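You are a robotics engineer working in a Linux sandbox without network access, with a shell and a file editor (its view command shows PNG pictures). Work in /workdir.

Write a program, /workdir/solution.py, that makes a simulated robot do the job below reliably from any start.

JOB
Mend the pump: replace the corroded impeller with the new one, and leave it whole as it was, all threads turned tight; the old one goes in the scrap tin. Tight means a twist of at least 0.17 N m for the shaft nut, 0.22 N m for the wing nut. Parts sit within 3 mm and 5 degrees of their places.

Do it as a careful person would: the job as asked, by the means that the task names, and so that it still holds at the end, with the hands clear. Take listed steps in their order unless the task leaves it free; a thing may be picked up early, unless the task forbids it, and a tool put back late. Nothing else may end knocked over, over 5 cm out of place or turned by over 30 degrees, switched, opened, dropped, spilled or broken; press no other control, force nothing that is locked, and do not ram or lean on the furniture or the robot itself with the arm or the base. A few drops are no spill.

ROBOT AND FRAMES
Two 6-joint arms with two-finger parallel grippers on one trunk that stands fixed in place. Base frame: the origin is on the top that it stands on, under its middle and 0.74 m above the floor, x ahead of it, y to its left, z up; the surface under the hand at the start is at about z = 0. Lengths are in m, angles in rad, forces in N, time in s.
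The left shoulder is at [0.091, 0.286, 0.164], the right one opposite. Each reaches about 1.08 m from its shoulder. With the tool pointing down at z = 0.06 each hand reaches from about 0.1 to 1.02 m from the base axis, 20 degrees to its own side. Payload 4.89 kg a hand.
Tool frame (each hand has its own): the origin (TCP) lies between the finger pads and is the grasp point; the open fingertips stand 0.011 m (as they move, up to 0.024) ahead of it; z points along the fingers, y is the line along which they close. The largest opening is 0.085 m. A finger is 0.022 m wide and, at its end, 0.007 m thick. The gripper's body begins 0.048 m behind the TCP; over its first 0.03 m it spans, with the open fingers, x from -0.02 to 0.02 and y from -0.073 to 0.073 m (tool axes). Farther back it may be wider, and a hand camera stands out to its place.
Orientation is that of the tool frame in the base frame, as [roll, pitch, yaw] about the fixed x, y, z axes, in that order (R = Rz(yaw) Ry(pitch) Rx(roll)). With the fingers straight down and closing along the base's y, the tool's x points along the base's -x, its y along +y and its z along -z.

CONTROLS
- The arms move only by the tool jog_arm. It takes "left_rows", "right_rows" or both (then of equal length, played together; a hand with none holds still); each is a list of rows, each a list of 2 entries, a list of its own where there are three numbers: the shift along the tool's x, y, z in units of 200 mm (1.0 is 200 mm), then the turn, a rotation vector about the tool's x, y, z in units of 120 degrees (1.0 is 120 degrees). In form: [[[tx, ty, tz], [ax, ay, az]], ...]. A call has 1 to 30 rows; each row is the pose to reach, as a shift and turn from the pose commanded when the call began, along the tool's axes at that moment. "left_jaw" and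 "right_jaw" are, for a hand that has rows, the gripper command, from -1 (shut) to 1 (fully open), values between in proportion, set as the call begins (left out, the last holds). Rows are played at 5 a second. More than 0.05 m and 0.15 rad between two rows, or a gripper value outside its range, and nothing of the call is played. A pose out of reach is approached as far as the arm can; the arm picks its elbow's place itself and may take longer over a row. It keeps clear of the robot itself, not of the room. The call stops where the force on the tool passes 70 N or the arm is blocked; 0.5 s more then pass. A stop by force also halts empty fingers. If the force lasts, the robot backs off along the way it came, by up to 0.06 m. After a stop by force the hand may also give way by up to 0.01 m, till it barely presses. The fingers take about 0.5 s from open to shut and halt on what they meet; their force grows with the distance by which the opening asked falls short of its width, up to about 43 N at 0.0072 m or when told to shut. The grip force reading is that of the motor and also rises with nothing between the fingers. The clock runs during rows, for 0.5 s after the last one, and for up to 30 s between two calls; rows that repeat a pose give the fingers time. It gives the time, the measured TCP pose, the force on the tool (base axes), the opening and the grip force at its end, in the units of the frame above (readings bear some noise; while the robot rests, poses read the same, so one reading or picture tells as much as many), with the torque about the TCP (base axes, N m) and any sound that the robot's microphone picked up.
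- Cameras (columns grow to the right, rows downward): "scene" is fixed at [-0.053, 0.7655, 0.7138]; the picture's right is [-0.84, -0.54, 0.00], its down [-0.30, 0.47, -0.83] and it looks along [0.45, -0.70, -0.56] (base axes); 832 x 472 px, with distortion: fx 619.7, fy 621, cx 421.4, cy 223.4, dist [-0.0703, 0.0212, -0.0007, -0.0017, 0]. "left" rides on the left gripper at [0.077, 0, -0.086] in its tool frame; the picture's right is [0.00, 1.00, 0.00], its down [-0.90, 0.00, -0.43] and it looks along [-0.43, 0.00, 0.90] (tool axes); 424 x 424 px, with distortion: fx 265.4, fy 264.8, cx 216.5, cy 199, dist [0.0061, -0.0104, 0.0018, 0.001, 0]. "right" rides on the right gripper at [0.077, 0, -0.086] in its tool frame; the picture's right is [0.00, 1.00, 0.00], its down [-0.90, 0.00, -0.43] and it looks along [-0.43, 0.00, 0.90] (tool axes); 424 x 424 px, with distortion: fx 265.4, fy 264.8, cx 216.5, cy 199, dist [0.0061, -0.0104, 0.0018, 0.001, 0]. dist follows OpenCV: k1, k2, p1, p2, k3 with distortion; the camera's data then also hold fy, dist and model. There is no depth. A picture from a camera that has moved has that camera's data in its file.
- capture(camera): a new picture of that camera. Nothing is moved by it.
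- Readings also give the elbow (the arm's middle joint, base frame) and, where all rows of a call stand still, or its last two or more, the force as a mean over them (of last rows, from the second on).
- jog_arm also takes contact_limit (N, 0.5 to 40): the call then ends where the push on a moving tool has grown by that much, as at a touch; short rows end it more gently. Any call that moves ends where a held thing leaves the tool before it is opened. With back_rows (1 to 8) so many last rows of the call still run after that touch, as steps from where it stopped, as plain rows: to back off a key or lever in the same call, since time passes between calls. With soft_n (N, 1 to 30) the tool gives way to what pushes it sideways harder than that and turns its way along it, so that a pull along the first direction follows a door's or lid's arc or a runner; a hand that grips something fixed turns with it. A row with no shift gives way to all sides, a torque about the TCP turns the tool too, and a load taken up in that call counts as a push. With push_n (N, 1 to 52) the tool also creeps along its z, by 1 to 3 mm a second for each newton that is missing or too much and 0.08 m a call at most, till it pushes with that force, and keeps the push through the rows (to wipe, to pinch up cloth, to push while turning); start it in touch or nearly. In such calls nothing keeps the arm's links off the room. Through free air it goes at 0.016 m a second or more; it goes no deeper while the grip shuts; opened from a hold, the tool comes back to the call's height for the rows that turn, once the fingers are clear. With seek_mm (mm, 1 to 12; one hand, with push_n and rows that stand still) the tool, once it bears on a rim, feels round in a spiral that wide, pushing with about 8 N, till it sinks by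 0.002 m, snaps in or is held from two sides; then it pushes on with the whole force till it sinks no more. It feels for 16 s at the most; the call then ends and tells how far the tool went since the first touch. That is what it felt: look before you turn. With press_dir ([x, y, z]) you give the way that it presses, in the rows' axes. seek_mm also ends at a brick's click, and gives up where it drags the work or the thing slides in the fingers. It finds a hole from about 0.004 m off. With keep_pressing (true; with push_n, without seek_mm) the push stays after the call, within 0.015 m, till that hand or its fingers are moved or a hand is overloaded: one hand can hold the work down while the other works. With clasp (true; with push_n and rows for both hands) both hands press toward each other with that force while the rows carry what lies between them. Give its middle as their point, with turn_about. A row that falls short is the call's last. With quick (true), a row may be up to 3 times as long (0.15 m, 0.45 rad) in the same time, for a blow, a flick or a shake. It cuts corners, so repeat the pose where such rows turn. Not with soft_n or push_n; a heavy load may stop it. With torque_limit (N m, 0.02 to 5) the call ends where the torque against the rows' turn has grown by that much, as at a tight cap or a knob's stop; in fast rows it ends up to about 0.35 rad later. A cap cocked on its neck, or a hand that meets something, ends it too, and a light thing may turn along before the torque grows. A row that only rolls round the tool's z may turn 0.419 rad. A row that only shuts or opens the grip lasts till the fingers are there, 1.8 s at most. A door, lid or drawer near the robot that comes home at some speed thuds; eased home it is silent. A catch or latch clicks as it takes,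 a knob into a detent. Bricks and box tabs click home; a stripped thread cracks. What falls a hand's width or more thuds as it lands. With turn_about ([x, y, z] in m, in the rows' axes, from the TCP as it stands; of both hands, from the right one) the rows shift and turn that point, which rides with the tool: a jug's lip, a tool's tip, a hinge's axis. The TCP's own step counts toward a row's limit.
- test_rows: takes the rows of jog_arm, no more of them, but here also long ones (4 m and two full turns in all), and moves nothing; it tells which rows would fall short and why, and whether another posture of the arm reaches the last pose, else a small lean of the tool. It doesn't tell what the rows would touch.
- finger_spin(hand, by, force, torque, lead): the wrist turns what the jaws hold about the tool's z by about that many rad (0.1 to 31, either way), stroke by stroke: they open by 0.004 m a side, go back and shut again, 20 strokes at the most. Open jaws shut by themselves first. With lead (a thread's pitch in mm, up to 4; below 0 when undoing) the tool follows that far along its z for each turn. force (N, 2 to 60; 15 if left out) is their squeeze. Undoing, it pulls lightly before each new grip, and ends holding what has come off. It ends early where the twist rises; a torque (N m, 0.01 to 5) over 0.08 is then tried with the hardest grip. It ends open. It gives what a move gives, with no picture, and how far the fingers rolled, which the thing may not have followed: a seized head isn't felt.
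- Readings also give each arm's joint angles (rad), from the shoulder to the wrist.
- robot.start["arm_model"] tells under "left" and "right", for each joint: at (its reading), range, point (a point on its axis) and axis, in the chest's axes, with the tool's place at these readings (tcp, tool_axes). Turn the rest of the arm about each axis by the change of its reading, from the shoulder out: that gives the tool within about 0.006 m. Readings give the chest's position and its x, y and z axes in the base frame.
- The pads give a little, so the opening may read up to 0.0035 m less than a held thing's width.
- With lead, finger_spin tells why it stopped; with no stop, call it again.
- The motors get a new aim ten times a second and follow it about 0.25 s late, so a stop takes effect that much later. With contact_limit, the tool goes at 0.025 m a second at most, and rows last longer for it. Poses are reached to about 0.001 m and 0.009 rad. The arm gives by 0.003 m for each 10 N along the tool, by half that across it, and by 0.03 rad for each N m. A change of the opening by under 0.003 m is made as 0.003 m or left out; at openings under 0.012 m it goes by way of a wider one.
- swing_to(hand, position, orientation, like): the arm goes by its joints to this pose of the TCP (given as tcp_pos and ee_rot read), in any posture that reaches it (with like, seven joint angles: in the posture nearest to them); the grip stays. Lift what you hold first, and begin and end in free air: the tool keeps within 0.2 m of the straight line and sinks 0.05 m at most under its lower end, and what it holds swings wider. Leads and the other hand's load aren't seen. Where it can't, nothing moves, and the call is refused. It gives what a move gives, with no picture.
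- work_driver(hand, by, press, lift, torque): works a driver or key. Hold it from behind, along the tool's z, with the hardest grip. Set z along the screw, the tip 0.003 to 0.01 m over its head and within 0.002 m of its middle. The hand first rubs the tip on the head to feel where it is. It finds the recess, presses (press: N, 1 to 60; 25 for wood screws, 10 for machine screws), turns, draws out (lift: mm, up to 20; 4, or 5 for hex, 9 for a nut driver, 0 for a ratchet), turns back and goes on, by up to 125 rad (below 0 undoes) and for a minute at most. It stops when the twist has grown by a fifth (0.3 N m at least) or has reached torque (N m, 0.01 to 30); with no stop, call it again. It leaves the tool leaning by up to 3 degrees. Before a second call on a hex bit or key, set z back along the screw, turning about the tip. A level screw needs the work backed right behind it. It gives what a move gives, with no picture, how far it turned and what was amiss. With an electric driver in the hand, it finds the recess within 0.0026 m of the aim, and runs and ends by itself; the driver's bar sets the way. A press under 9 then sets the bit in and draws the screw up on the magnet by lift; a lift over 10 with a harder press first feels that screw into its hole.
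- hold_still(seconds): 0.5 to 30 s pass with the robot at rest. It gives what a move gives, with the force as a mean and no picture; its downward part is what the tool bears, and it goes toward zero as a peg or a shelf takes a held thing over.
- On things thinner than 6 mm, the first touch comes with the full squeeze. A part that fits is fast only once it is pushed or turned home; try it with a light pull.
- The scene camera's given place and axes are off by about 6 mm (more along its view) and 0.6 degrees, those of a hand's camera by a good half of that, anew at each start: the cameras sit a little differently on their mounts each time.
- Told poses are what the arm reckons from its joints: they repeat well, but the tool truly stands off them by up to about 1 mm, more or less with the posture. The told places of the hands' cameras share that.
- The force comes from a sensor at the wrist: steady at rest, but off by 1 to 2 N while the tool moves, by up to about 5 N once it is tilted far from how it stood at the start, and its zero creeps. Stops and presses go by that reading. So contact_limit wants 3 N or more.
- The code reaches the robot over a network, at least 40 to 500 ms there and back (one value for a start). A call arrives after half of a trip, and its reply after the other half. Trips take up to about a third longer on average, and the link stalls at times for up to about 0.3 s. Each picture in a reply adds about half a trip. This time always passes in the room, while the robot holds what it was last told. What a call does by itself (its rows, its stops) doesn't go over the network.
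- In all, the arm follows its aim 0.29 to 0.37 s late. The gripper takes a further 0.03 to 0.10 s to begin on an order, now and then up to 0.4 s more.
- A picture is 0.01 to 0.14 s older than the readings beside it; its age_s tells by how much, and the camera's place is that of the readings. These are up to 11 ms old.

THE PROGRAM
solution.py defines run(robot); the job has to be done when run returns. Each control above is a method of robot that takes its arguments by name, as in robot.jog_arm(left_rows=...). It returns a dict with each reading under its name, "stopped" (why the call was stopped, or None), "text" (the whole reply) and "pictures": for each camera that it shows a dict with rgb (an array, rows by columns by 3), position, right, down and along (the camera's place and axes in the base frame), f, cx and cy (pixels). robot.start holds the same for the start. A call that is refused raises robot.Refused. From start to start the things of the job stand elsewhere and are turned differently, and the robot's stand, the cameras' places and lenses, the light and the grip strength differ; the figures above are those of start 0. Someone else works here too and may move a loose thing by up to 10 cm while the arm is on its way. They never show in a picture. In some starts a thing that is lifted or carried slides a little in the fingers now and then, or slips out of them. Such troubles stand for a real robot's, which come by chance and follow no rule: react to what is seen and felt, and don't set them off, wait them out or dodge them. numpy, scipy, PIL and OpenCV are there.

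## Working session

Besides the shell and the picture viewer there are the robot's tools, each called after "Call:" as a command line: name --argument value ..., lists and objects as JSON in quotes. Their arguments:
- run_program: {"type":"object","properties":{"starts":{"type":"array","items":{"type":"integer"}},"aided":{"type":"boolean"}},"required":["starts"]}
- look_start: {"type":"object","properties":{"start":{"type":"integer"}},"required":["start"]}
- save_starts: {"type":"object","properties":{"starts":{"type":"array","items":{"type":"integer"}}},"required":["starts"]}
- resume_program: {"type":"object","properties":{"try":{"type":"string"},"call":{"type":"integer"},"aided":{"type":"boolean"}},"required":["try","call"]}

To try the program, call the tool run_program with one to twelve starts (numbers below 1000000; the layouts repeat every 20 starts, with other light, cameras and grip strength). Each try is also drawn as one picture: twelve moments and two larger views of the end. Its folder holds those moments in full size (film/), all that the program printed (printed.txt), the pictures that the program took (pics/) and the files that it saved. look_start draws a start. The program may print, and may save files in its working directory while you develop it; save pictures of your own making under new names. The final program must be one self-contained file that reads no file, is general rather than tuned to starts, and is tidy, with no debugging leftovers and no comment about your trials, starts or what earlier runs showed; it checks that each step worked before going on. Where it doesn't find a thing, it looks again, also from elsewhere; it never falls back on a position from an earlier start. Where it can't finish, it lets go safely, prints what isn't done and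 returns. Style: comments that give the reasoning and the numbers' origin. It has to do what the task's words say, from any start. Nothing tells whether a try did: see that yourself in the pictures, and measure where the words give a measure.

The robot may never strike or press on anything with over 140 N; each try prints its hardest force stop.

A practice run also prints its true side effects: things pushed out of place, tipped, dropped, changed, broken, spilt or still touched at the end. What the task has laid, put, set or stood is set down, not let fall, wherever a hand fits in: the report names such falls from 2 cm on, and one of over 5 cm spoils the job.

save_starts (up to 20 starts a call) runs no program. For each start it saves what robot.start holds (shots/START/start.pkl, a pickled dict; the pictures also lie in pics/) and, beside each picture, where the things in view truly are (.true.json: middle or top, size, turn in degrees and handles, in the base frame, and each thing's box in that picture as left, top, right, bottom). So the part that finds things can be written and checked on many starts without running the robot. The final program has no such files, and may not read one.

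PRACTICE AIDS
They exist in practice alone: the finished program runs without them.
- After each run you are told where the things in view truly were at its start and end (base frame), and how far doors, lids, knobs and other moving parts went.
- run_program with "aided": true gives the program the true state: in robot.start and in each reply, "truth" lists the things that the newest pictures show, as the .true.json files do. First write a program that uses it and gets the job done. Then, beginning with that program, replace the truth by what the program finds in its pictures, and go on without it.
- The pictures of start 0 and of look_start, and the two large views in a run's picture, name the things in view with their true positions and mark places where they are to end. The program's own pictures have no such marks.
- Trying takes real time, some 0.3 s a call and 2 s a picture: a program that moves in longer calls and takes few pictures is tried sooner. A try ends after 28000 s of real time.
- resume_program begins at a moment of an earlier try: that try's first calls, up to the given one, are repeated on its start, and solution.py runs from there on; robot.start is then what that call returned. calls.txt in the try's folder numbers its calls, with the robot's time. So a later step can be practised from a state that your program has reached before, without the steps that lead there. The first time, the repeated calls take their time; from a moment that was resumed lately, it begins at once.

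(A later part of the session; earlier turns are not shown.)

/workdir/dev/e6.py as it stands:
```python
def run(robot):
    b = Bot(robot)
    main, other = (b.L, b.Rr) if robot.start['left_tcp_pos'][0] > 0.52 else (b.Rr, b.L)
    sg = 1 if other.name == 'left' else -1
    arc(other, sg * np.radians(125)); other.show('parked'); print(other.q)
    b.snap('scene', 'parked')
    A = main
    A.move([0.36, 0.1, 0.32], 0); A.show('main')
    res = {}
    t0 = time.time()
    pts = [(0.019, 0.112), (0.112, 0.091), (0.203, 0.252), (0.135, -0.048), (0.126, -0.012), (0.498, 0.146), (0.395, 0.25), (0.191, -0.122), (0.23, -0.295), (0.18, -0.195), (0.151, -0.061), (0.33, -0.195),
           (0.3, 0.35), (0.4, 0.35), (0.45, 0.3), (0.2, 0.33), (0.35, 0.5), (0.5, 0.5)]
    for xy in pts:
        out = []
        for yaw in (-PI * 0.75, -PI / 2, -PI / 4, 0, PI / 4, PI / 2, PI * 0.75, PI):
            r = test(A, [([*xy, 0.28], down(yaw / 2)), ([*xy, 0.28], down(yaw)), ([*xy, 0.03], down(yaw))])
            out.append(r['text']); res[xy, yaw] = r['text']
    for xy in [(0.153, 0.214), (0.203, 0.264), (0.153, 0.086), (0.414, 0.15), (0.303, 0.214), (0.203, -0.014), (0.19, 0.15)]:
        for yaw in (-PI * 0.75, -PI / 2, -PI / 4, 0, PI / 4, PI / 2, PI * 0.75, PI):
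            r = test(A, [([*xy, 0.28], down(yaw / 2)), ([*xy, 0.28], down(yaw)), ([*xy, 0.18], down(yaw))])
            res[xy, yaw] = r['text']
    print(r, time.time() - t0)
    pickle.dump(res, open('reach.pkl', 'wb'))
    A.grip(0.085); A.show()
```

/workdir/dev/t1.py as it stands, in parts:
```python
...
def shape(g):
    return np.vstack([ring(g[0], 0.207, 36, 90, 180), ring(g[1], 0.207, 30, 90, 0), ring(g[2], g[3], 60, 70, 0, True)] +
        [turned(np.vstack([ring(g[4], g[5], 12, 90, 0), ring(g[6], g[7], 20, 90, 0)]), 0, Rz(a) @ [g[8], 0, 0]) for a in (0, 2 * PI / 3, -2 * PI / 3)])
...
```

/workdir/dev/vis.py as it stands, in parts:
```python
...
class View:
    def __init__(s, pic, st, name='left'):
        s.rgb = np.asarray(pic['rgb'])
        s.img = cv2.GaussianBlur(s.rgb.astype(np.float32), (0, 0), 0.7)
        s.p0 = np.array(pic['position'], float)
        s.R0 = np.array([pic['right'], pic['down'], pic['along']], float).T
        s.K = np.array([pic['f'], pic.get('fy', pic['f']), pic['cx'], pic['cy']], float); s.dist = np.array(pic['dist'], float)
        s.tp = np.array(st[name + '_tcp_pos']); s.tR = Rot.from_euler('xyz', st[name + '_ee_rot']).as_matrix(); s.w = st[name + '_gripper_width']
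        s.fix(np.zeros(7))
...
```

View /workdir/tmp/m1.png

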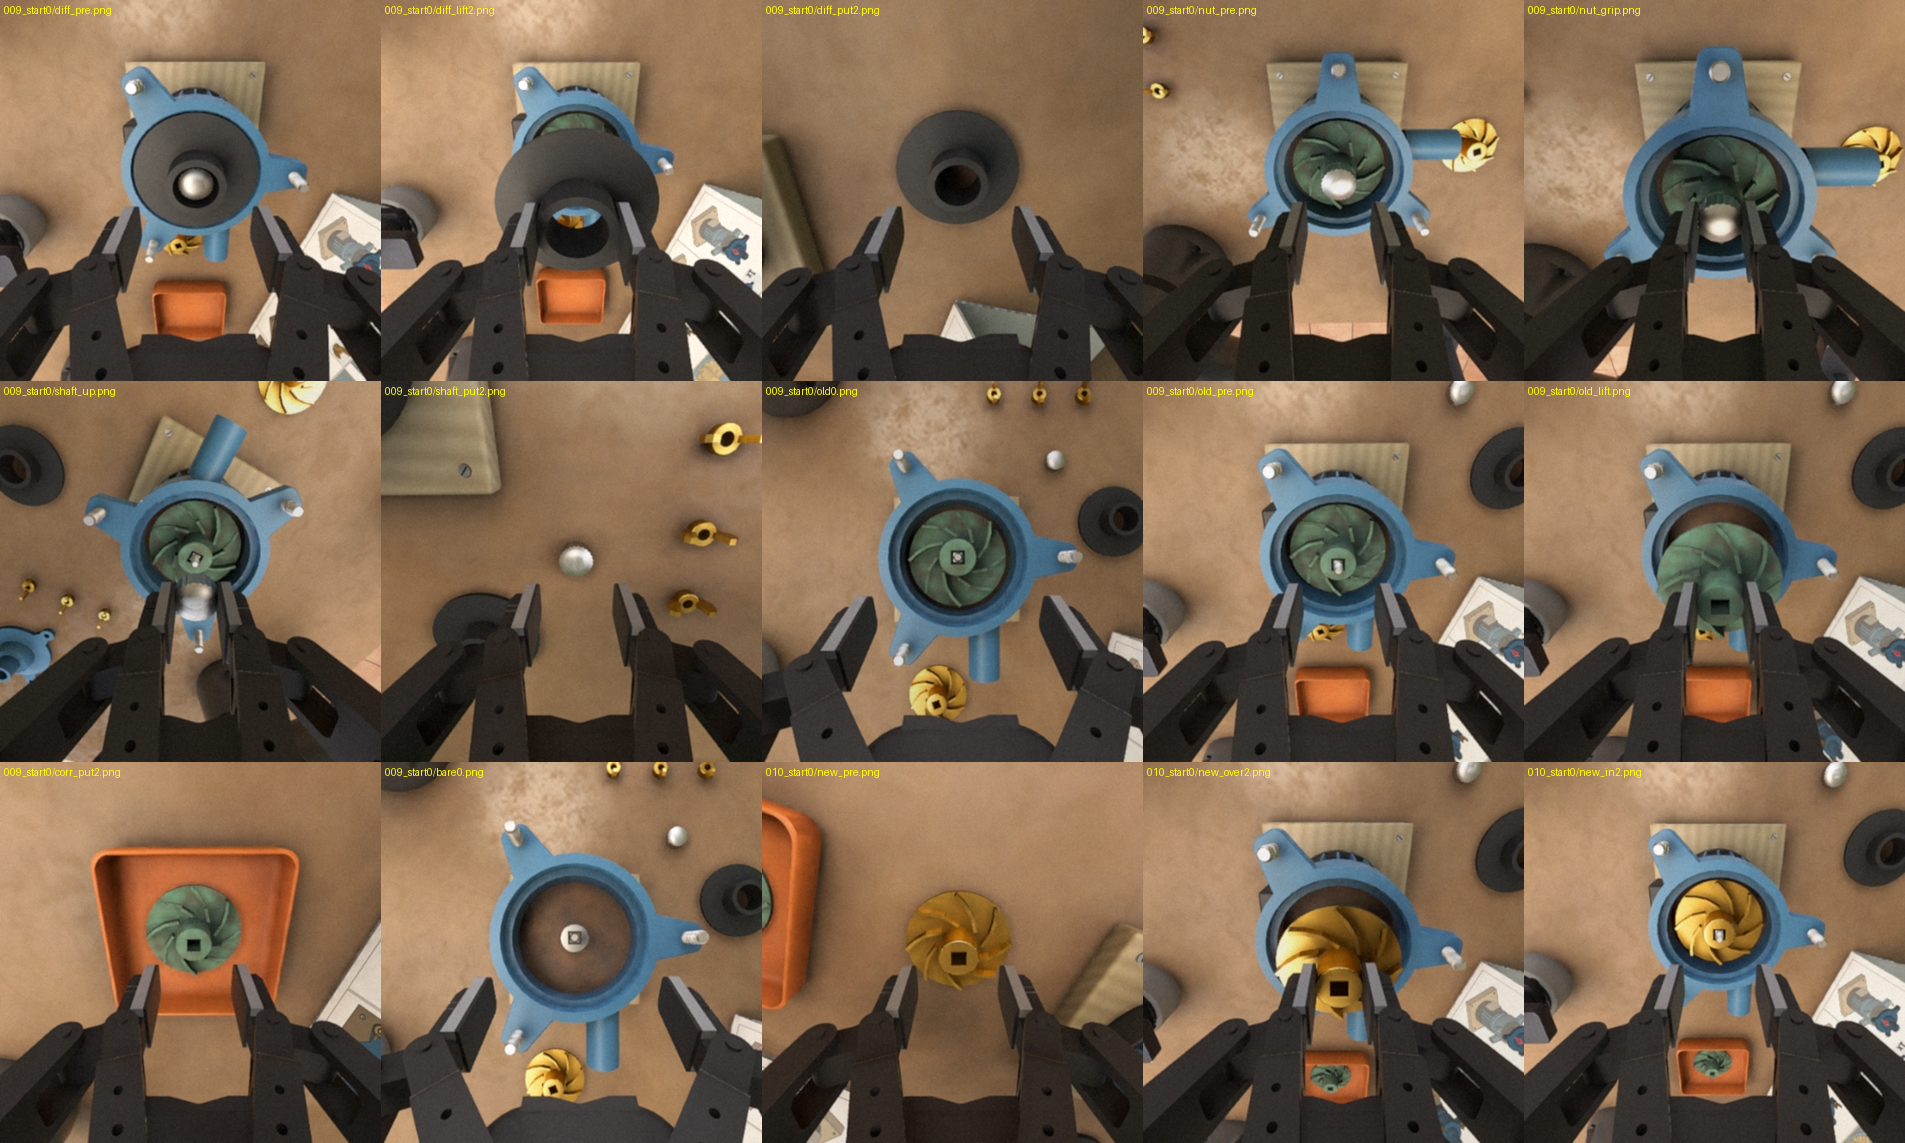

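```bash
cd /workdir; cat dev/e7.py; cat dev/crop.py; python dev/crop.py tmp/m1.png 4 4 170,190,270,310 runs/008_start0/wing0_pre2.png runs/008_start0/wing0_put.png runs/008_start4/wing0_put.png runs/008_start6/wing0_up.png; python - <<'E'
import cv2, numpy as np
a=cv2.imread('/workdir/tmp/m1.png')
b=cv2.resize(cv2.imread('/workdir/runs/010_start0/wing_grip.png')[200:320,40:140],None,fx=4,fy=4,interpolation=cv2.INTER_CUBIC)
c=cv2.resize(cv2.imread('/workdir/runs/009_start0/shaft_put2.png')[140:260,314:414],None,fx=4,fy=4,interpolation=cv2.INTER_CUBIC)
d=cv2.resize(cv2.imread('/workdir/runs/012_start20/calib0.png')[150:270,0:100],None,fx=4,fy=4,interpolation=cv2.INTER_CUBIC)
e=cv2.resize(cv2.imread('/workdir/runs/012_start20/calib0.png')[40:160,190:290],None,fx=4,fy=4,interpolation=cv2.INTER_CUBIC)
cv2.imwrite('/workdir/tmp/m1.png',np.vstack([a,np.hstack([b,c,d,e])]))
E
```

```text
CAM = 'left'
def undo_wing(b, A, n, tag):
    y0 = -PI / 2
    A.move([*n, 0.24], y0, jaw=0.046, astep=0.3, quick=True)
    b.snap(CAM, tag + '_pre')
    z = 0.1885
    A.move([*n, z], step=0.02, hold=1); A.show('down')
    b.snap(CAM, tag + '_pre2')
    for k in range(24):
        A.move([*n, z + 0.0006 + 0.0015], y0 + PI, astep=0.44, pre=2, jaw=0.0, quick=True); A.show('turned %d' % k)
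        if k > 10 and A.F[2] > -1.5:
            A.move(A.cp + [0, 0, 0.0015], hold=2); A.show('pull')
            if A.F[2] > -2.5: break
        z += 0.000625
        A.move([*n, z], y0, astep=0.44, pre=2, jaw=0.046, quick=True)
    b.snap(CAM, tag + '_off', ['wing'])
    A.move(A.cp + [0, 0, 0.03], step=0.01); A.show('up')
    b.snap(CAM, tag + '_up')
def put(b, A, xy, z, yaw, w, tag):
    A.move([*A.cp[:2], 0.28])
    A.move([*xy, 0.28], yaw)
    A.move([*xy, z + 0.006], hold=1); A.show('over')
    A.move([*xy, z - 0.012], step=0.001, contact_limit=3); A.show('touch')
    A.grip(w); A.show('open')
    b.snap(CAM, tag + '_put')
    A.move(A.cp + [0, 0, 0.05])
    b.snap(CAM, tag + '_put2', [tag[:4]])
    A.move([*xy, 0.28])
def run(robot):
    b = Bot(robot); A = b.L
    ns = sorted([t['centre'] for t in robot.start['truth'] if t['name'] == 'wing nut'])
    c = np.round(np.mean(ns, 0)[:2], 2)
    arc(b.Rr, np.radians(-125), 0.42, 0.5)
    b.snap('right', 'parked')
    A.move([c[0], c[1], 0.40], 0)
    for i, yw in enumerate([-PI / 2, 0, PI / 2]):
        A.move([*c, 0.42], yw, astep=0.3, quick=True); b.snap(CAM, 'survey%d' % i)
    for i, yw in enumerate([PI / 2, 0, -PI / 2, -PI]):
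        A.move([*c, 0.27], yw, astep=0.3, quick=True); b.snap(CAM, 'calib%d' % i)
    for i, a in enumerate([0, 2 * PI / 3, -2 * PI / 3]):
        n = c + 0.074 * np.array([np.cos(a), np.sin(a)])
        undo_wing(b, A, n, 'wing%d' % i)
        put(b, A, [0.34 + 0.06 * i, 0.37], 0.0255, PI / 2, 0.046, 'wing%d' % i)
    for i, yw in enumerate([0, PI / 2]):
        A.move([*c, 0.27], yw, jaw=0.06); b.snap(CAM, 'cover_top%d' % i)
    A.move([*c, 0.213], step=0.02); A.grip(0); A.show('cover')
    b.snap(CAM, 'cover_grip')
    A.move([*c, 0.235], step=0.003); A.show('lift')
    b.snap(CAM, 'cover_lift', ['cover', 'diff'])
    A.move([*c, 0.29], step=0.02); A.show('lift')
    b.snap(CAM, 'cover_lift2', ['cover', 'diff'])
    b.snap('scene', 'cover_scene')
    put(b, A, [0.45, 0.52], 0.06, PI / 2, 0.06, 'cover')
    A.move([*c, 0.30], jaw=0.085)
    for i, (yw, tl) in enumerate([(0, 0), (-PI / 2, 0), (-PI / 2, 0.45), (-PI / 2, 0.9)]):
        look(A, [*c, 0.16], 0.19, yw, tl); b.snap(CAM, 'open%d' % i, [''] if i == 0 else None)
    A.move([*c, 0.26], -PI / 2); A.show('end')
import sys
from PIL import Image, ImageDraw
out, cols, scale = sys.argv[1], int(sys.argv[2]), float(sys.argv[3])
box = [int(v) for v in sys.argv[4].split(',')]
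ims = []
for f in sys.argv[5:]:
    im = Image.open(f).convert('RGB').crop(box)
    im = im.resize((int(im.width*scale), int(im.height*scale)), Image.BICUBIC)
    ImageDraw.Draw(im).text((4, 4), '/'.join(f.split('/')[-2:]), fill=(255, 255, 0))
    ims.append(im)
w = max(i.width for i in ims); h = max(i.height for i in ims)
W = Image.new('RGB', (w*cols, h*((len(ims)+cols-1)//cols)))
for k, im in enumerate(ims): W.paste(im, ((k % cols)*w, (k//cols)*h))
W.save(out)
```

View /workdir/tmp/m1.png

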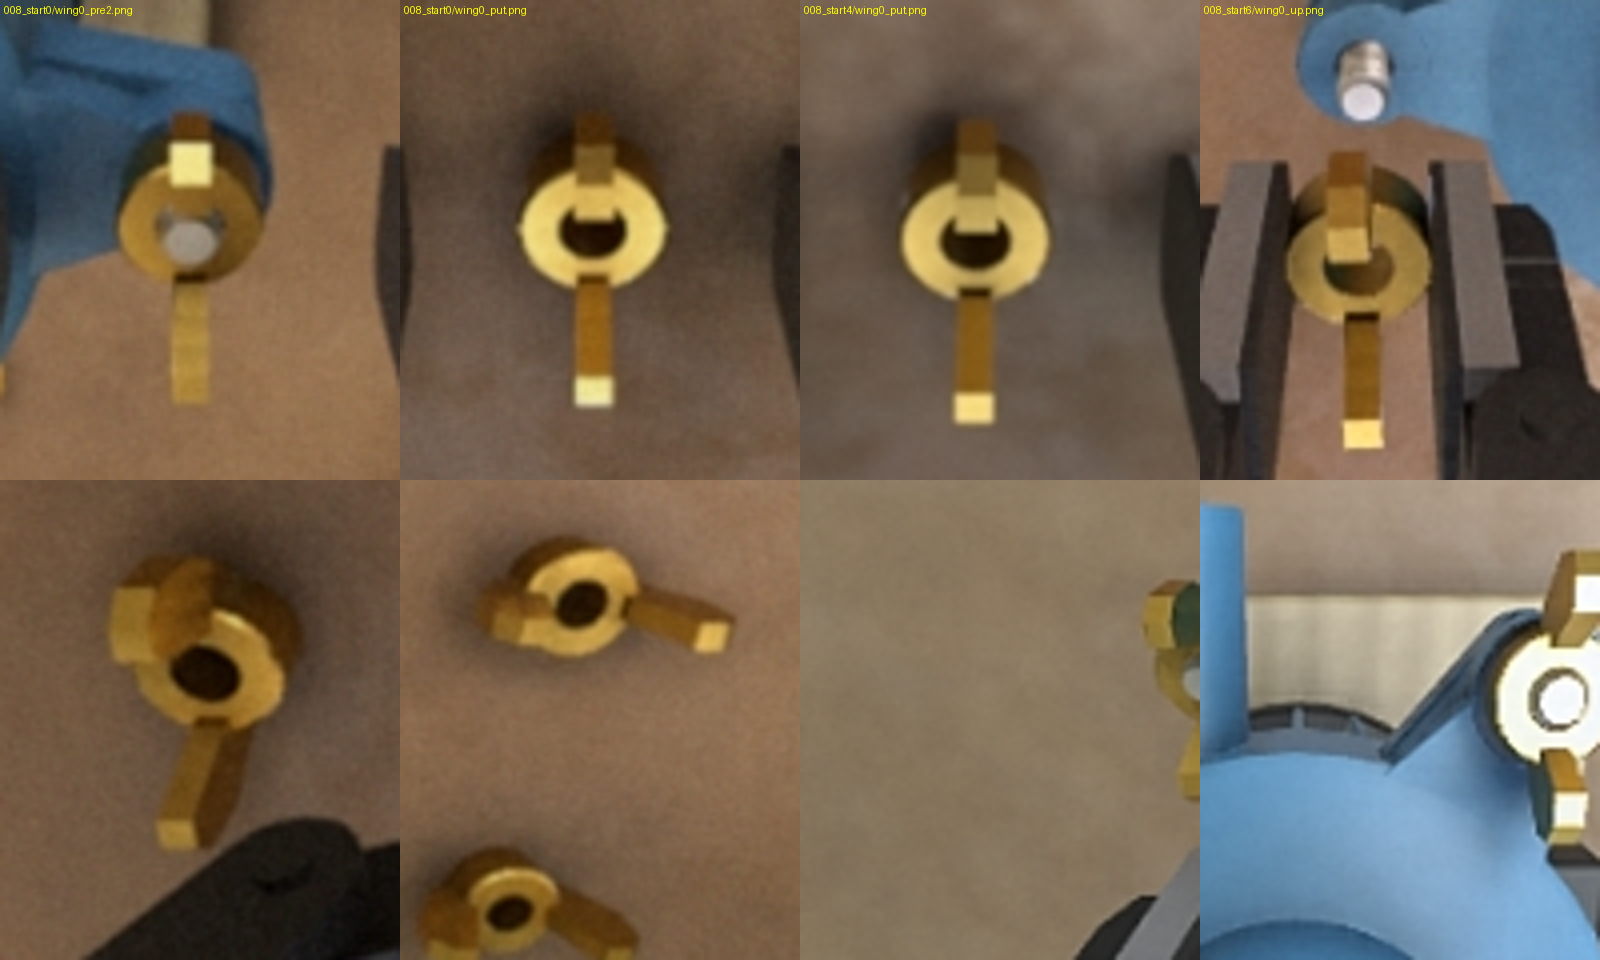

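```bash
mkdir -p /workdir/src; cd /workdir; cat > src/a_head.py <<'E'
"""Mends the pump with the left arm: wing nuts, cover, diffuser plate and shaft nut come off,
the corroded impeller goes in the scrap tin, the new one goes in, and all is put back tight.

Things are found by matching their edges in the hand camera's pictures; every seat, thread
and twist is checked by feel. Lengths are in m, angles in rad, forces in N.
"""
from dataclasses import dataclass

import cv2
import numpy as np
from scipy.ndimage import map_coordinates
from scipy.spatial.transform import Rotation

PI = np.pi
UP = np.array([0.0, 0.0, 1.0])


class GiveUp(Exception):
    """The job cannot be carried on."""


# ---------------------------------------------------------------------------------- geometry

def rot(vector):
    return Rotation.from_rotvec(vector).as_matrix()


def rot_z(angle):
    return rot(angle * UP)


def down(yaw):
    """The tool's axes with the fingers straight down; the camera is opposite heading(yaw)."""
    return rot_z(yaw) @ np.diag([-1.0, 1.0, -1.0])


def heading(angle):
    return np.array([np.cos(angle), np.sin(angle), 0.0])


def yaw_of(axes):
    return np.arctan2(-axes[0, 1], axes[1, 1])


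def wrap(angle, period=2 * PI):
    return (angle + period / 2) % period - period / 2


def at_height(point, z):
    return np.array([point[0], point[1], z])


def apart(a, b):
    """Level distance."""
    return np.linalg.norm(np.asarray(a)[..., :2] - np.asarray(b)[..., :2], axis=-1)


def unit(vectors):
    return vectors / np.linalg.norm(vectors, axis=-1, keepdims=True)


def fingertip(opening):
    """How far the fingertips stand ahead of the TCP: they swing on links of 57.5 mm,
    from 11 mm when open to 24 mm when shut."""
    return np.sqrt(0.0575 ** 2 - (opening / 2 - 0.0055) ** 2) - 0.033


E
cat > src/b_vision.py <<'E'
# ------------------------------------------------------------------------------------ vision

def edge_field(image):
    """Colour steps as complex numbers: the angle is twice the step's direction and the size
    nears 1 for any step well above the grain, so that light and exposure do not matter."""
    step = (cv2.Sobel(image, -1, 1, 0) + 1j * cv2.Sobel(image, -1, 0, 1)) / 8
    return (step ** 2).sum(-1) / ((np.abs(step) ** 2).sum(-1) + GRAIN ** 2)


class View:
    """A hand camera's picture, with the tool's pose at that moment."""

    def __init__(self, picture, tcp, axes, opening, mount):
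        self.rgb = np.asarray(picture["rgb"])
        self.image = cv2.GaussianBlur(self.rgb.astype(np.float32), (0, 0), 0.7)
        self.field = edge_field(self.image)
        self.told_place = np.array(picture["position"], float)
        self.told_axes = np.array([picture[k] for k in ("right", "down", "along")], float).T
        self.told_focal = np.array([picture["f"], picture["fy"]], float)
        self.middle = np.array([picture["cx"], picture["cy"]], float)
        self.distortion = picture["dist"]
        self.tcp, self.tool, self.opening = tcp, axes, opening
        self.correct(mount)

    def correct(self, mount):
        """Applies the error of the camera's mount: shift (3), turn (3) and zoom."""
        self.place = self.told_place + self.told_axes @ mount[:3]
        self.axes = self.told_axes @ rot(mount[3:6])
        self.focal = self.told_focal * (1 + mount[6])

    def project(self, points):
        local = (points - self.place) @ self.axes
        flat = np.clip(local[..., :2] / np.maximum(local[..., 2:], 1e-3), -1.5, 1.5)
        x, y = flat[..., 0], flat[..., 1]
        k1, k2, p1, p2, k3 = self.distortion
        r2 = x * x + y * y
        gain = 1 + r2 * (k1 + r2 * (k2 + r2 * k3))
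        bent = [x * gain + 2 * p1 * x * y + p2 * (r2 + 2 * x * x),
                y * gain + 2 * p2 * x * y + p1 * (r2 + 2 * y * y)]
        return np.stack(bent, -1) * self.focal + self.middle

    def sees(self, points, pixels):
        """Whether points are in the picture and not behind a finger or the gripper's body."""
        eye = (self.place - self.tcp) @ self.tool
        ray = (points - self.place) @ self.tool
        seen = ((pixels > 4) & (pixels < np.array(self.rgb.shape[1::-1]) - 5)).all(-1)
        for x in (0.0115, 0.0, -0.0115):  # the fingers' near edge, middle and far edge
            share = (x - eye[0]) / np.minimum(ray[..., 0], -1e-6)
            beside = np.abs(eye[1] + share * ray[..., 1]) - self.opening / 2
            behind = fingertip(self.opening) - eye[2] - share * ray[..., 2]
            finger = (behind > -0.001) & (beside > -0.001) & (beside < 0.009 + behind)
            seen &= ~((share < 1) & (finger | (behind > 0.06)))
        return seen

    def visible(self, edges, axes, place):
        """The samples of a thing's edges that show: their indices, pixels and normals."""
        points = edges[:, :3] @ axes.T + place
        towards = (self.place - points) @ axes
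        first, second = ((edges[:, k:k + 3] * towards).sum(1) > 0 for k in (6, 9))
        pixels = self.project(points)
        along = unit(self.project(points + 1e-4 * edges[:, 3:6] @ axes.T) - pixels + 1e-9)
        shows = np.where(edges[:, 12] > 0, first ^ second, first | second)
        shows &= self.sees(points, pixels)
        return np.flatnonzero(shows), pixels[shows], along[shows] @ [[0, 1], [-1, 0]]

    def nearest_steps(self, pixels, normals, reach):
        """Along each normal: the distance to the best colour step in reach, and its size."""
        offsets = np.arange(-reach - 1, reach + 1.01, 0.5)
        along = normals @ [[0, 1], [-1, 0]]
        spots = (pixels[:, None, None] + offsets[:, None, None] * normals[:, None, None]
                 + np.array([-1, 0, 1])[:, None] * along[:, None, None])
        profile = np.stack([map_coordinates(self.image[..., k], [spots[..., 1], spots[..., 0]],
                                            order=1, mode="nearest").mean(2) for k in range(3)], -1)
        size = np.linalg.norm(profile[:, 2:] - profile[:, :-2], axis=-1)
        left, mid, right, offsets = size[:, :-2], size[:, 1:-1], size[:, 2:], offsets[2:-2]
        peaks = mid * ((mid >= left) & (mid >= right))
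        best = np.argmax(np.sqrt(peaks) * np.exp(-0.5 * (offsets / reach) ** 2), 1)
        left, mid, right, peak = (a[np.arange(len(best)), best] for a in (left, mid, right, peaks))
        between = np.clip((left - right) / np.minimum(left - 2 * mid + right, -1e-6), -1, 1)
        return offsets[best] + 0.25 * between, peak


def agreement(views, edges, axes, place):
    """How well the pictures show these edges at this pose: about 0 by chance, 1 at best."""
    votes = []
    for view in views:
        _, pixels, normals = view.visible(edges, axes, place)
        field = map_coordinates(view.field, pixels.T[::-1], order=1)
        votes.extend((field * (normals @ [1, -1j]) ** 2).real)
    return np.sum(votes) / max(len(votes), 0.3 * len(edges))


def search(views, edges, centre, half, yaws=(0.0,), coarse=1.0):
    """The best place and yaw, within half of centre, of an upright thing with these level
    edges. The pictures are redrawn as seen from above at each edge's height."""
    cell = coarse * (views[0].place[2] - centre[2]) / views[0].focal[0]
    span, pad = int(half / cell) + 1, int(apart(edges, (0, 0)).max() / cell) + 2
    steps = np.arange(-span - pad, span + pad + 1) * cell
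    grid = centre + np.stack([*np.meshgrid(steps, steps), np.zeros((len(steps),) * 2)], -1)
    fields = {}
    for z in np.unique(edges[:, 2]):
        total = count = 0
        for view in views:
            pixels = view.project(grid + z * UP)
            seen = view.sees(grid + z * UP, pixels)
            plan = cv2.remap(view.image, pixels.astype(np.float32), None, cv2.INTER_LINEAR)
            total, count = total + seen * edge_field(plan), count + seen
        fields[z] = (total / np.maximum(count, min(len(views), 2))).astype(np.complex64)
    best = (-np.inf, centre, 0.0)
    for yaw in yaws:
        score, size = 0, 2 * span + 1
        for edge in spun(edges, [yaw]):
            col, row = np.round(edge[:2] / cell).astype(int) + pad
            patch = fields[edge[2]][row:row + size, col:col + size]
            score = score - (patch * complex(edge[3], -edge[4]) ** 2).real
        row, col = np.unravel_index(score.argmax(), score.shape)
        if score[row, col] > best[0]:
            best = (score[row, col], grid[row + pad, col + pad], yaw)
    return best[1], best[2]


def fit(views, edges, pose, guess, spread, reaches=(3, 2, 1.5, 1.5)):
    """Refines the parameters of pose(x, view) -> (axes, place) till the edges lie on colour
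    steps. spread is how far each may be from guess; reaches are search widths in pixels."""
    guess, spread = np.array(guess, float), np.array(spread, float)
    x = guess.copy()
    for reach in reaches:
        slopes, gaps, trust = [np.zeros((0, len(x)))], [], []
        for view in views:
            shown, pixels, normals = view.visible(edges, *pose(x, view))
            if len(shown) == 0:
                continue
            gap, size = view.nearest_steps(pixels, normals, reach)
            columns = []
            for nudge in np.diag(0.01 * spread):
                axes, place = pose(x + nudge, view)
                moved = view.project(edges[shown, :3] @ axes.T + place)
                columns.append(((moved - pixels) * normals).sum(1) / 0.01)
            slopes.append(np.transpose(columns))
            gaps.extend(gap)
            trust.extend(size ** 2 / (size ** 2 + 4 * GRAIN ** 2))
        slopes, gaps, change = np.vstack(slopes), np.array(gaps), np.zeros(len(x))
        for _ in range(6):  # least squares for 0.5 px of noise, strays weighted down
            weight = np.array(trust) / (1 + ((gaps - slopes @ change) / (0.3 * reach)) ** 2) ** 2
            weighted = slopes.T * weight / 0.5 ** 2
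            change = np.linalg.solve(weighted @ slopes + np.eye(len(x)),
                                     weighted @ gaps - (x - guess) / spread)
        x = x + change * spread
    return x


E
cat > src/c_parts.py <<'E'
GRAIN = 3.0  # grey levels a pixel: smaller colour steps are noise or the bench's mottle


def ring(radius, z, count, faces=(90, 0), outline=False):
    """Samples of a round edge; a row is point, tangent, the normals of the two faces that meet
    there (given as elevations in degrees) and whether it only shows as an outline."""
    out = np.array([heading(a) for a in np.arange(count) * 2 * PI / count])
    normals = [out * np.cos(e) + UP * np.sin(e) for e in np.radians(faces)]
    return np.hstack([out * radius + z * UP, np.cross(UP, out), *normals,
                      np.full((count, 1), outline)])


def line(start, end, count, faces=(UP, UP)):
    """Samples of a straight edge, in rows as those of ring."""
    start, end = np.array(start), np.array(end)
    points = start + (end - start) * (np.arange(count)[:, None] + 0.5) / count
    return np.hstack([points, np.tile([*unit(end - start), *faces[0], *faces[1], 0], (count, 1))])


def shifted(edges, offset):
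    return edges + np.r_[offset, np.zeros(10)]


def spun(edges, angles):
    """Copies of the edges, turned about z."""
    return np.vstack([np.hstack([(edges[:, :12].reshape(-1, 3) @ rot_z(a).T).reshape(-1, 12),
                                 edges[:, 12:]]) for a in angles])


def blade(profile, half):
    """The edges of a plate that is 2 * half thick along y and has this (x, z) profile."""
    edges = []
    for (x0, z0), (x1, z1) in zip(profile, profile[1:]):
        face = unit(np.array([z0 - z1, 0, x1 - x0]))
        count = round(np.hypot(x1 - x0, z1 - z0) / 0.0015)
        edges += [line((x0, y, z0), (x1, y, z1), count, (face, (0, np.sign(y), 0)))
                  for y in (-half, half)]
        edges.append(line((x1, -half / 2, z1), (x1, half / 2, z1), 2, (face, face)))
    return np.vstack(edges)


E
cat > dev/h.py <<'E'
import pickle, glob, sys, time
exec(''.join(open('/workdir/src/' + f).read() for f in ['a_head.py', 'c_parts.py', 'b_vision.py']))
np.set_printoptions(precision=4, suppress=True, linewidth=200)
CAL = {0: np.array([-1.4754, 1.5233, -2.8354, -0.6316, 6.4989, 0.4272, 3.2326]) / 1000,
       4: np.array([0.6307, 0.5824, 0.2512, -2.5307, 5.6171, 4.531, 4.6457]) / 1000,
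       6: np.array([3.0902, -1.6261, -0.2567, -1.859, 2.9656, 5.4831, 1.8125]) / 1000,
       7: np.array([2.7416, -2.7644, 4.4334, -2.4353, 4.752, -3.9652, 3.2672]) / 1000}
def load(f, mount=None):
    d = pickle.load(open('/workdir/runs/' + f + '.pkl', 'rb')); st = d['state']
    if mount is None: mount = d.get('mount', CAL.get(int(f.split('start')[1].split('/')[0]), np.zeros(7)))
    v = View(d['pic'], np.array(st['left_tcp_pos']), Rotation.from_euler('xyz', st['left_ee_rot']).as_matrix(), st['left_gripper_width'], mount)
    v.truth = d.get('truth'); v.name = f; v.state = st
    return v
def overlay(v, E, R, t, size=420, pad=12, text=''):
    i, uv, nrm = v.visible(E, R, t)
    if len(uv) == 0: uv = np.array([[0, 0], [423, 423.]])
    lo = np.maximum(uv.min(0) - pad, 0).astype(int); hi = np.minimum(uv.max(0) + pad, 423).astype(int)
    scale = size / max(hi - lo)
    im = cv2.resize(v.rgb[lo[1]:hi[1], lo[0]:hi[0]], None, fx=scale, fy=scale, interpolation=cv2.INTER_CUBIC)
    for p in (uv - lo + 0.5) * scale - 0.5: cv2.circle(im, (int(p[0] * 16), int(p[1] * 16)), 20, (255, 0, 0), -1, cv2.LINE_AA, 4)
    cv2.putText(im, v.name[-30:] + ' ' + text, (2, 10), 0, 0.35, (255, 255, 0))
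    return im
def montage(ims, cols, out='/workdir/tmp/m1.png'):
    w = max(i.shape[1] for i in ims); h = max(i.shape[0] for i in ims)
    W = np.zeros((h * ((len(ims) + cols - 1) // cols), w * cols, 3), np.uint8)
    for k, im in enumerate(ims): W[k // cols * h:k // cols * h + im.shape[0], k % cols * w:k % cols * w + im.shape[1]] = im
    cv2.imwrite(out, W[..., ::-1])
def truth_of(V, name):
    for v in V[::-1]:
        for t in v.truth or []:
            if t['name'] == name: return t
E
cat > dev/t3.py <<'E'
from h import *
# wing profile by triangulating hand-read corner pixels
v = load('008_start0/wing0_put'); print(v.tcp, v.tool.round(2), v.opening)
def ring_fit(v, E, guess):
    x = fit([v], E, lambda x, v: (np.eye(3), np.array([x[0], x[1], guess[2]])), guess[:2], [.003, .003], (5, 3, 2, 1.5)); return np.array([*x, guess[2]])
H = np.vstack([ring(0.0088, 0.009, 24), ring(0.0042, 0.009, 14, (90, 180))])
c = ring_fit(v, H, at_height(v.tcp, 0)); print(c)
from scipy.optimize import least_squares
def tri(near, far):
    # rows of the same profile corner on the near and the far wing
    def f(x): return [v.project(c + [0, -x[0], x[1]])[1] - (190 + near / 4 - 0.4), v.project(c + [0, x[0], x[1]])[1] - (190 + far / 4 - 0.4)]
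    return least_squares(f, [0.01, 0.02]).x * 1000
print('top inner', tri(220, 377), 'top outer', tri(183, 406))
for r, z in [(6.5, 9), (6.5, 11), (7, 10), (18, 17), (18, 18), (18,19), (17, 14), (16,12), (15,10)]: print(r, z, [(v.project(c + [0, s * r / 1000, z / 1000])[1] - 190 + 0.4) * 4 for s in (-1, 1)])
E
cd dev; python t3.py
```

```text
[0.3399 0.3701 0.0258] [[-0. -1. -0.]
 [-1.  0.  0.]
 [-0.  0. -1.]] 0.0456
[0.3409 0.3702 0.    ]
top inner [10.797  22.2194] top outer [15.3229 22.0715]
6.5 9 [np.float64(184.68657229353923), np.float64(273.37516093774036)]
6.5 11 [np.float64(194.2099928493262), np.float64(283.73416325121195)]
7 10 [np.float64(185.82958325140962), np.float64(281.79591913498564)]
18 17 [np.float64(135.6199918153479), np.float64(391.54877223447477)]
18 18 [np.float64(140.46120555297816), np.float64(397.6235640530332)]
18 19 [np.float64(145.3807296721927), np.float64(403.7848533827265)]
17 14 [np.float64(129.44473702445575), np.float64(367.60889139535414)]
16 12 [np.float64(128.08716996040695), np.float64(350.03466692061045)]
15 10 [np.float64(126.77960502135997), np.float64(332.8244326815769)]
```

```bash
cd /workdir; cat >> src/c_parts.py <<'E'
THIRDS = (0.0, 2 * PI / 3, -2 * PI / 3)
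QUARTERS = (0.0, PI / 2, PI, -PI / 2)
STUD_CIRCLE = 0.074

NECK = np.vstack([ring(0.0118, 0.052, 36, (90, 180)), ring(0.017, 0.052, 30),
                  ring(0.056, 0.007, 60, (70, 0), True)])
LUGS = spun(shifted(np.vstack([ring(0.00435, 0.0078, 16, (90, 180)),
                               ring(0.0105, 0.0078, 24)[np.r_[0:7, 18:24]]]),
                    (STUD_CIRCLE, 0, 0)), THIRDS)
WING_HUB = np.vstack([ring(0.0088, 0.009, 24), ring(0.0042, 0.009, 14, (90, 180))])
WINGS = spun(blade([(0.0067, 0.010), (0.0108, 0.022), (0.0153, 0.022), (0.018, 0.0183),
                    (0.018, 0.0123)], 0.002), (0, PI))
STUD_TOP = ring(0.00285, 0.0, 12)
DIFFUSER = np.vstack([ring(0.047, 0.0057, 60, (80, 0), True), ring(0.047, 0, 60, (-90, 0), True),
                      ring(0.0211, 0.0267, 30), ring(0.01585, 0.0267, 30, (90, 180))])
DOME = np.vstack([ring(0.01225, 0.0108, 36, (30, 0)), ring(0.0115, 0.0124, 36, (30, 50), True)])
IMPELLER = np.vstack([ring(0.0379, 0.003, 60, (80, 0)), ring(0.0129, 0.0255, 30)])
BORE = spun(line((0.0048, -0.0034, 0.0255), (0.0048, 0.0034, 0.0255), 6), QUARTERS)
TIN = spun(np.vstack([line((h, -0.045, 0.03), (h, 0.045, 0.03), 12) for h in (0.0605, 0.065)]),
           QUARTERS)


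E
cat > dev/t4.py <<'E'
from h import *
ims = []
STARTS = [20, 22, 25, 27, 29, 30, 31, 32, 34, 36, 38, 39]
cal = {}
for s in STARTS:
    S = [load('012_start%d/survey%d' % (s, i), np.zeros(7)) for i in range(9)]
    C = [load('012_start%d/calib%d' % (s, i), np.zeros(7)) for i in range(4)]
    tc = np.array(truth_of(S, 'pump cover')['centre']) - [0.014, 0, 0.026]
    t0 = time.time()
    c, _ = search(S, NECK, np.array([0.3, 0.05, 0.155]), 0.45, coarse=2.5)
    t1 = time.time()
    seen = [search([v], NECK, c, 0.02)[0] for v in C]
    A = np.vstack([np.hstack([np.eye(2), -v.tool[:2, :2]]) for v in C])
    sol = np.linalg.lstsq(A, np.concatenate([p[:2] for p in seen]), rcond=None)[0]
    shift = C[0].told_axes.T @ C[0].tool[:, :2] @ sol[2:]
    def pose(x, v):
        v.correct(x[3:]); return rot_z(x[2]), np.array([x[0], x[1], 0.155])
    spread = [.002, .002, .05] + [.003] * 3 + [.006] * 3 + [.004]
    x = fit(S + C, NECK, pose, [*sol[:2], 0, *shift, 0, 0, 0, 0], spread, (5, 4, 3, 2))
    for v in S + C: v.correct(x[3:])
    PUMP = np.vstack([NECK, spun(shifted(np.vstack([ring(0.0088, 0.0168, 24), ring(0.00285, 0.0198, 12)]), (STUD_CIRCLE, 0, 0)), THIRDS)])
    ys = np.arange(-60, 60, 1.) * PI / 180
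    sc = [agreement(C, PUMP[len(NECK):], rot_z(y), at_height(x, 0.155)) for y in ys]
    x[2] = ys[np.argmax(sc)]
    x = fit(S + C, PUMP, pose, x, spread, (3, 2, 2, 1.5, 1.5))
    for v in S + C: v.correct(x[3:])
    cal[s] = x
    t2 = time.time()
    print(s, 'coarse err', (c - tc)[:2] * 1000, 'fine', (x[:2] - tc[:2]) * 1000, 'yaw %.4f' % x[2], 'mount', (x[3:] * 1000).round(1), 'agree %.2f %.2f' % (agreement(C, PUMP, *pose(x, C[0])), max(sc)), '%.1f %.1f' % (t1 - t0, t2 - t1))
    p, _ = search(S, IMPELLER, np.array([0.3, 0.05, 0.0]), 0.45)
    t = truth_of(S, 'new impeller')
    print('    impeller', (p - t['centre'])[:2] * 1000, '%.2f' % agreement(S, IMPELLER, np.eye(3), p), '%.1f' % (time.time() - t2))
    t2 = time.time()
    p, y = search(S, TIN, np.array([0.3, 0.05, 0.0]), 0.45, np.arange(0, 90, 5) * PI / 180, 1.5)
    t = truth_of(S, 'scrap tin')
    print('    tin', (p - t['top'])[:2] * 1000, '%.1f' % np.degrees(wrap(y - np.radians(t['yaw']), PI / 2)), '%.2f' % agreement(S, TIN, rot_z(y), p), '%.1f' % (time.time() - t2))
pickle.dump(cal, open('cal12.pkl', 'wb'))
E
cd dev; python t4.py
```

```text
20 coarse err [ 2.6225 -0.4032] fine [ 0.0663 -1.1814] yaw -0.0000 mount [-0.   1.4  1.6  0.4  5.3 -1.9 -0.6] agree 0.73 0.64 0.2 0.3
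    impeller [-1.0373 -0.2475] 0.76 0.6Traceback (most recent call last):
  File "/workdir/dev/t4.py", line 34, in <module>
    p, y = search(S, TIN, np.array([0.3, 0.05, 0.0]), 0.45, np.arange(0, 90, 5) * PI / 180, 1.5)
           ~~~~~~^^^^^^^^^^^^^^^^^^^^^^^^^^^^^^^^^^^^^^^^^^^^^^^^^^^^^^^^^^^^^^^^^^^^^^^^^^^^^^^
  File "<string>", line 244, in search
KeyError: np.float64(0.030000000000000006)
```

```bash
cd /workdir; python - <<'E'
s=open('src/b_vision.py').read()
s=s.replace("""        for edge in spun(edges, [yaw]):
""","""        for edge, z in zip(spun(edges, [yaw]), heights):
""").replace("fields[edge[2]][row","fields[z][row").replace("""    fields = {}
    for z in np.unique(edges[:, 2]):""","""    fields, heights = {}, edges[:, 2].round(4)
    for z in set(heights):""")
open('src/b_vision.py','w').write(s)
E
cd dev; python t4.py
```

```text
20 coarse err [ 2.6225 -0.4032] fine [ 0.0663 -1.1814] yaw -0.0000 mount [-0.   1.4  1.6  0.4  5.3 -1.9 -0.6] agree 0.73 0.64 0.2 0.3
    impeller [-1.0373 -0.2475] 0.76 0.6
    tin [1.4814 1.1711] 0.0 0.90 0.2
22 coarse err [ 0.535 -2.095] fine [-0.4681 -1.0166] yaw -0.0013 mount [-1.6  3.   1.4  0.1  1.9 -2.8 -1.9] agree 0.71 0.62 0.2 0.3
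    impeller [0.0776 0.3679] 0.67 0.6
    tin [14.2279  1.4558] 0.0 0.90 0.2
25 coarse err [0.9344 1.6824] fine [0.9345 0.165 ] yaw 0.0004 mount [-1.   1.2 -2.1 -3.8  9.5 -4.6 -2. ] agree 0.73 0.65 0.2 0.3
    impeller [-0.4745 -0.8292] 0.52 0.6
    tin [4.7782 1.1209] 0.0 0.84 0.2
27 coarse err [-1.0381 -0.6575] fine [-0.5609 -1.282 ] yaw -0.0023 mount [ 1.  -1.4  3.9 -2.2 -3.6  4.4  0.3] agree 0.70 0.60 0.2 0.3
    impeller [-1.2492 -0.6718] 0.72 0.6
    tin [1.5774 1.2657] -2.0 0.91 0.2
29 coarse err [ 0.5972 -0.3523] fine [0.7759 0.8988] yaw 0.0001 mount [ 2.4 -1.2 -0.2 -6.8 -0.1 -0.3  4.1] agree 0.73 0.65 0.2 0.3
    impeller [-1.147   0.3759] 0.68 0.6
    tin [0.7583 2.0096] 0.0 0.89 0.3
30 coarse err [ 1.0098 -0.454 ] fine [-0.3748 -0.8085] yaw -0.0002 mount [ 4.9  2.7  2.7 -2.  -4.3 -0.1  0.1] agree 0.74 0.66 0.2 0.3
    impeller [-0.4947 -0.0538] 0.77 0.6
    tin [ 1.7421 -3.6934] -1.0 0.83 0.3
31 coarse err [-2.6451  1.0852] fine [0.3507 1.1935] yaw -0.0037 mount [-0.5  3.7  6.7  2.4 -7.9  2.7  2.8] agree 0.70 0.58 0.2 0.3
    impeller [0.0764 3.1417] 0.56 0.6
    tin [0.7156 2.7691] 1.0 0.90 0.3
32 coarse err [-0.6349 -0.4286] fine [ 0.7672 -0.7972] yaw 0.0004 mount [-3.6 -0.7  2.5 -0.3  5.4 -1.3 -0.6] agree 0.72 0.66 0.2 0.3
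    impeller [ 0.2125 -0.4645] 0.77 0.6
    tin [3.1215 2.0158] 0.0 0.88 0.3
34 coarse err [-3.1405 -2.0827] fine [-0.6305 -1.0687] yaw -0.0009 mount [ 0.3 -1.5 -3.4  3.6  5.  -0.7 -2.6] agree 0.71 0.63 0.2 0.3
    impeller [ 0.3593 -0.9892] 0.57 0.6
    tin [2.7809 0.4415] -1.0 0.90 0.3
36 coarse err [-1.0494 -4.2389] fine [-0.9433  0.6863] yaw 0.0009 mount [ 1.   2.1  5.  -8.9 -0.5  1.3  0.3] agree 0.73 0.65 0.2 0.3
    impeller [-1.8703 -0.2475] 0.73 0.6
    tin [1.611  2.8784] 0.0 0.92 0.3
38 coarse err [2.6187 3.3384] fine [1.0224 1.3948] yaw 0.0010 mount [ 1.6 -1.2  1.   4.7  5.1 -0.9  2.9] agree 0.73 0.66 0.2 0.3
    impeller [1.5362 2.0301] 0.72 0.6
    tin [1.5585 5.2608] 0.0 0.88 0.3
39 coarse err [-0.5501 -4.1899] fine [ 0.3335 -0.8915] yaw -0.0017 mount [-3.7 -3.3 -5.6 -7.   4.   2.2 -2.7] agree 0.71 0.62 0.2 0.3
    impeller [-0.5151 -2.4044] 0.73 0.6
    tin [1.579  1.9254] 0.0 0.90 0.3
```

```bash
cd /workdir; cat > dev/t5.py <<'E'
from h import *
cal = pickle.load(open('cal12.pkl', 'rb')); ims = []
for s, x in cal.items():
    S = [load('012_start%d/survey%d' % (s, i), x[3:]) for i in range(9)]
    p, y = search(S, TIN, np.array([0.3, 0.05, 0.0]), 0.45, np.arange(0, 90, 5) * PI / 180, 1.5)
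    ts = [[t for t in v.truth if t['name'] == 'scrap tin'] for v in S]
    print(s, p, y, {(tuple(t[0]['top']), tuple(t[0]['size']), t[0]['yaw']) for t in ts if t})
    v = max(S, key=lambda v: len(v.visible(TIN, rot_z(y), p)[0]) - apart(v.place, p) * 10)
    ims.append(overlay(v, TIN, rot_z(y), p, pad=25))
montage(ims, 4)
E
cd dev; python t5.py
```

```text
20 [ 0.2815 -0.1938  0.    ] 0.0 {((0.28, -0.195, 0.004), (0.118, 0.118), -90.0)}
22 [ 0.2412 -0.0675  0.    ] 0.2617993877991494 {((0.227, -0.069, 0.004), (0.118, 0.118), -75.0)}
25 [ 0.2938 -0.0869  0.    ] 0.9599310885968813 {((0.289, -0.088, 0.004), (0.118, 0.118), -35.0)}
27 [ 0.2266 -0.1427  0.    ] 0.08726646259971647 {((0.225, -0.144, 0.004), (0.118, 0.118), -83.0)}
29 [ 0.3308 -0.193   0.    ] 0.0 {((0.33, -0.195, 0.004), (0.118, 0.118), -90.0)}
30 [ 0.2137 -0.0147  0.    ] 1.3089969389957472 {((0.212, -0.011, 0.004), (0.118, 0.118), -14.0)}
31 [ 0.2267 -0.0202  0.    ] 0.0 {((0.226, -0.023, 0.004), (0.118, 0.118), 179.0)}
32 [ 0.1831 -0.193   0.    ] 0.0 {((0.18, -0.195, 0.004), (0.118, 0.118), -90.0)}
34 [ 0.2938 -0.1646  0.    ] 1.3962634015954636 {((0.291, -0.165, 0.004), (0.118, 0.118), -9.0)}
36 [ 0.2816 -0.1921  0.    ] 0.0 {((0.28, -0.195, 0.004), (0.118, 0.118), -90.0)}
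38 [ 0.2816 -0.1897  0.    ] 0.0 {((0.28, -0.195, 0.004), (0.118, 0.118), -90.0)}
39 [ 0.1816 -0.1931  0.    ] 0.0 {((0.18, -0.195, 0.004), (0.118, 0.118), -90.0)}
```

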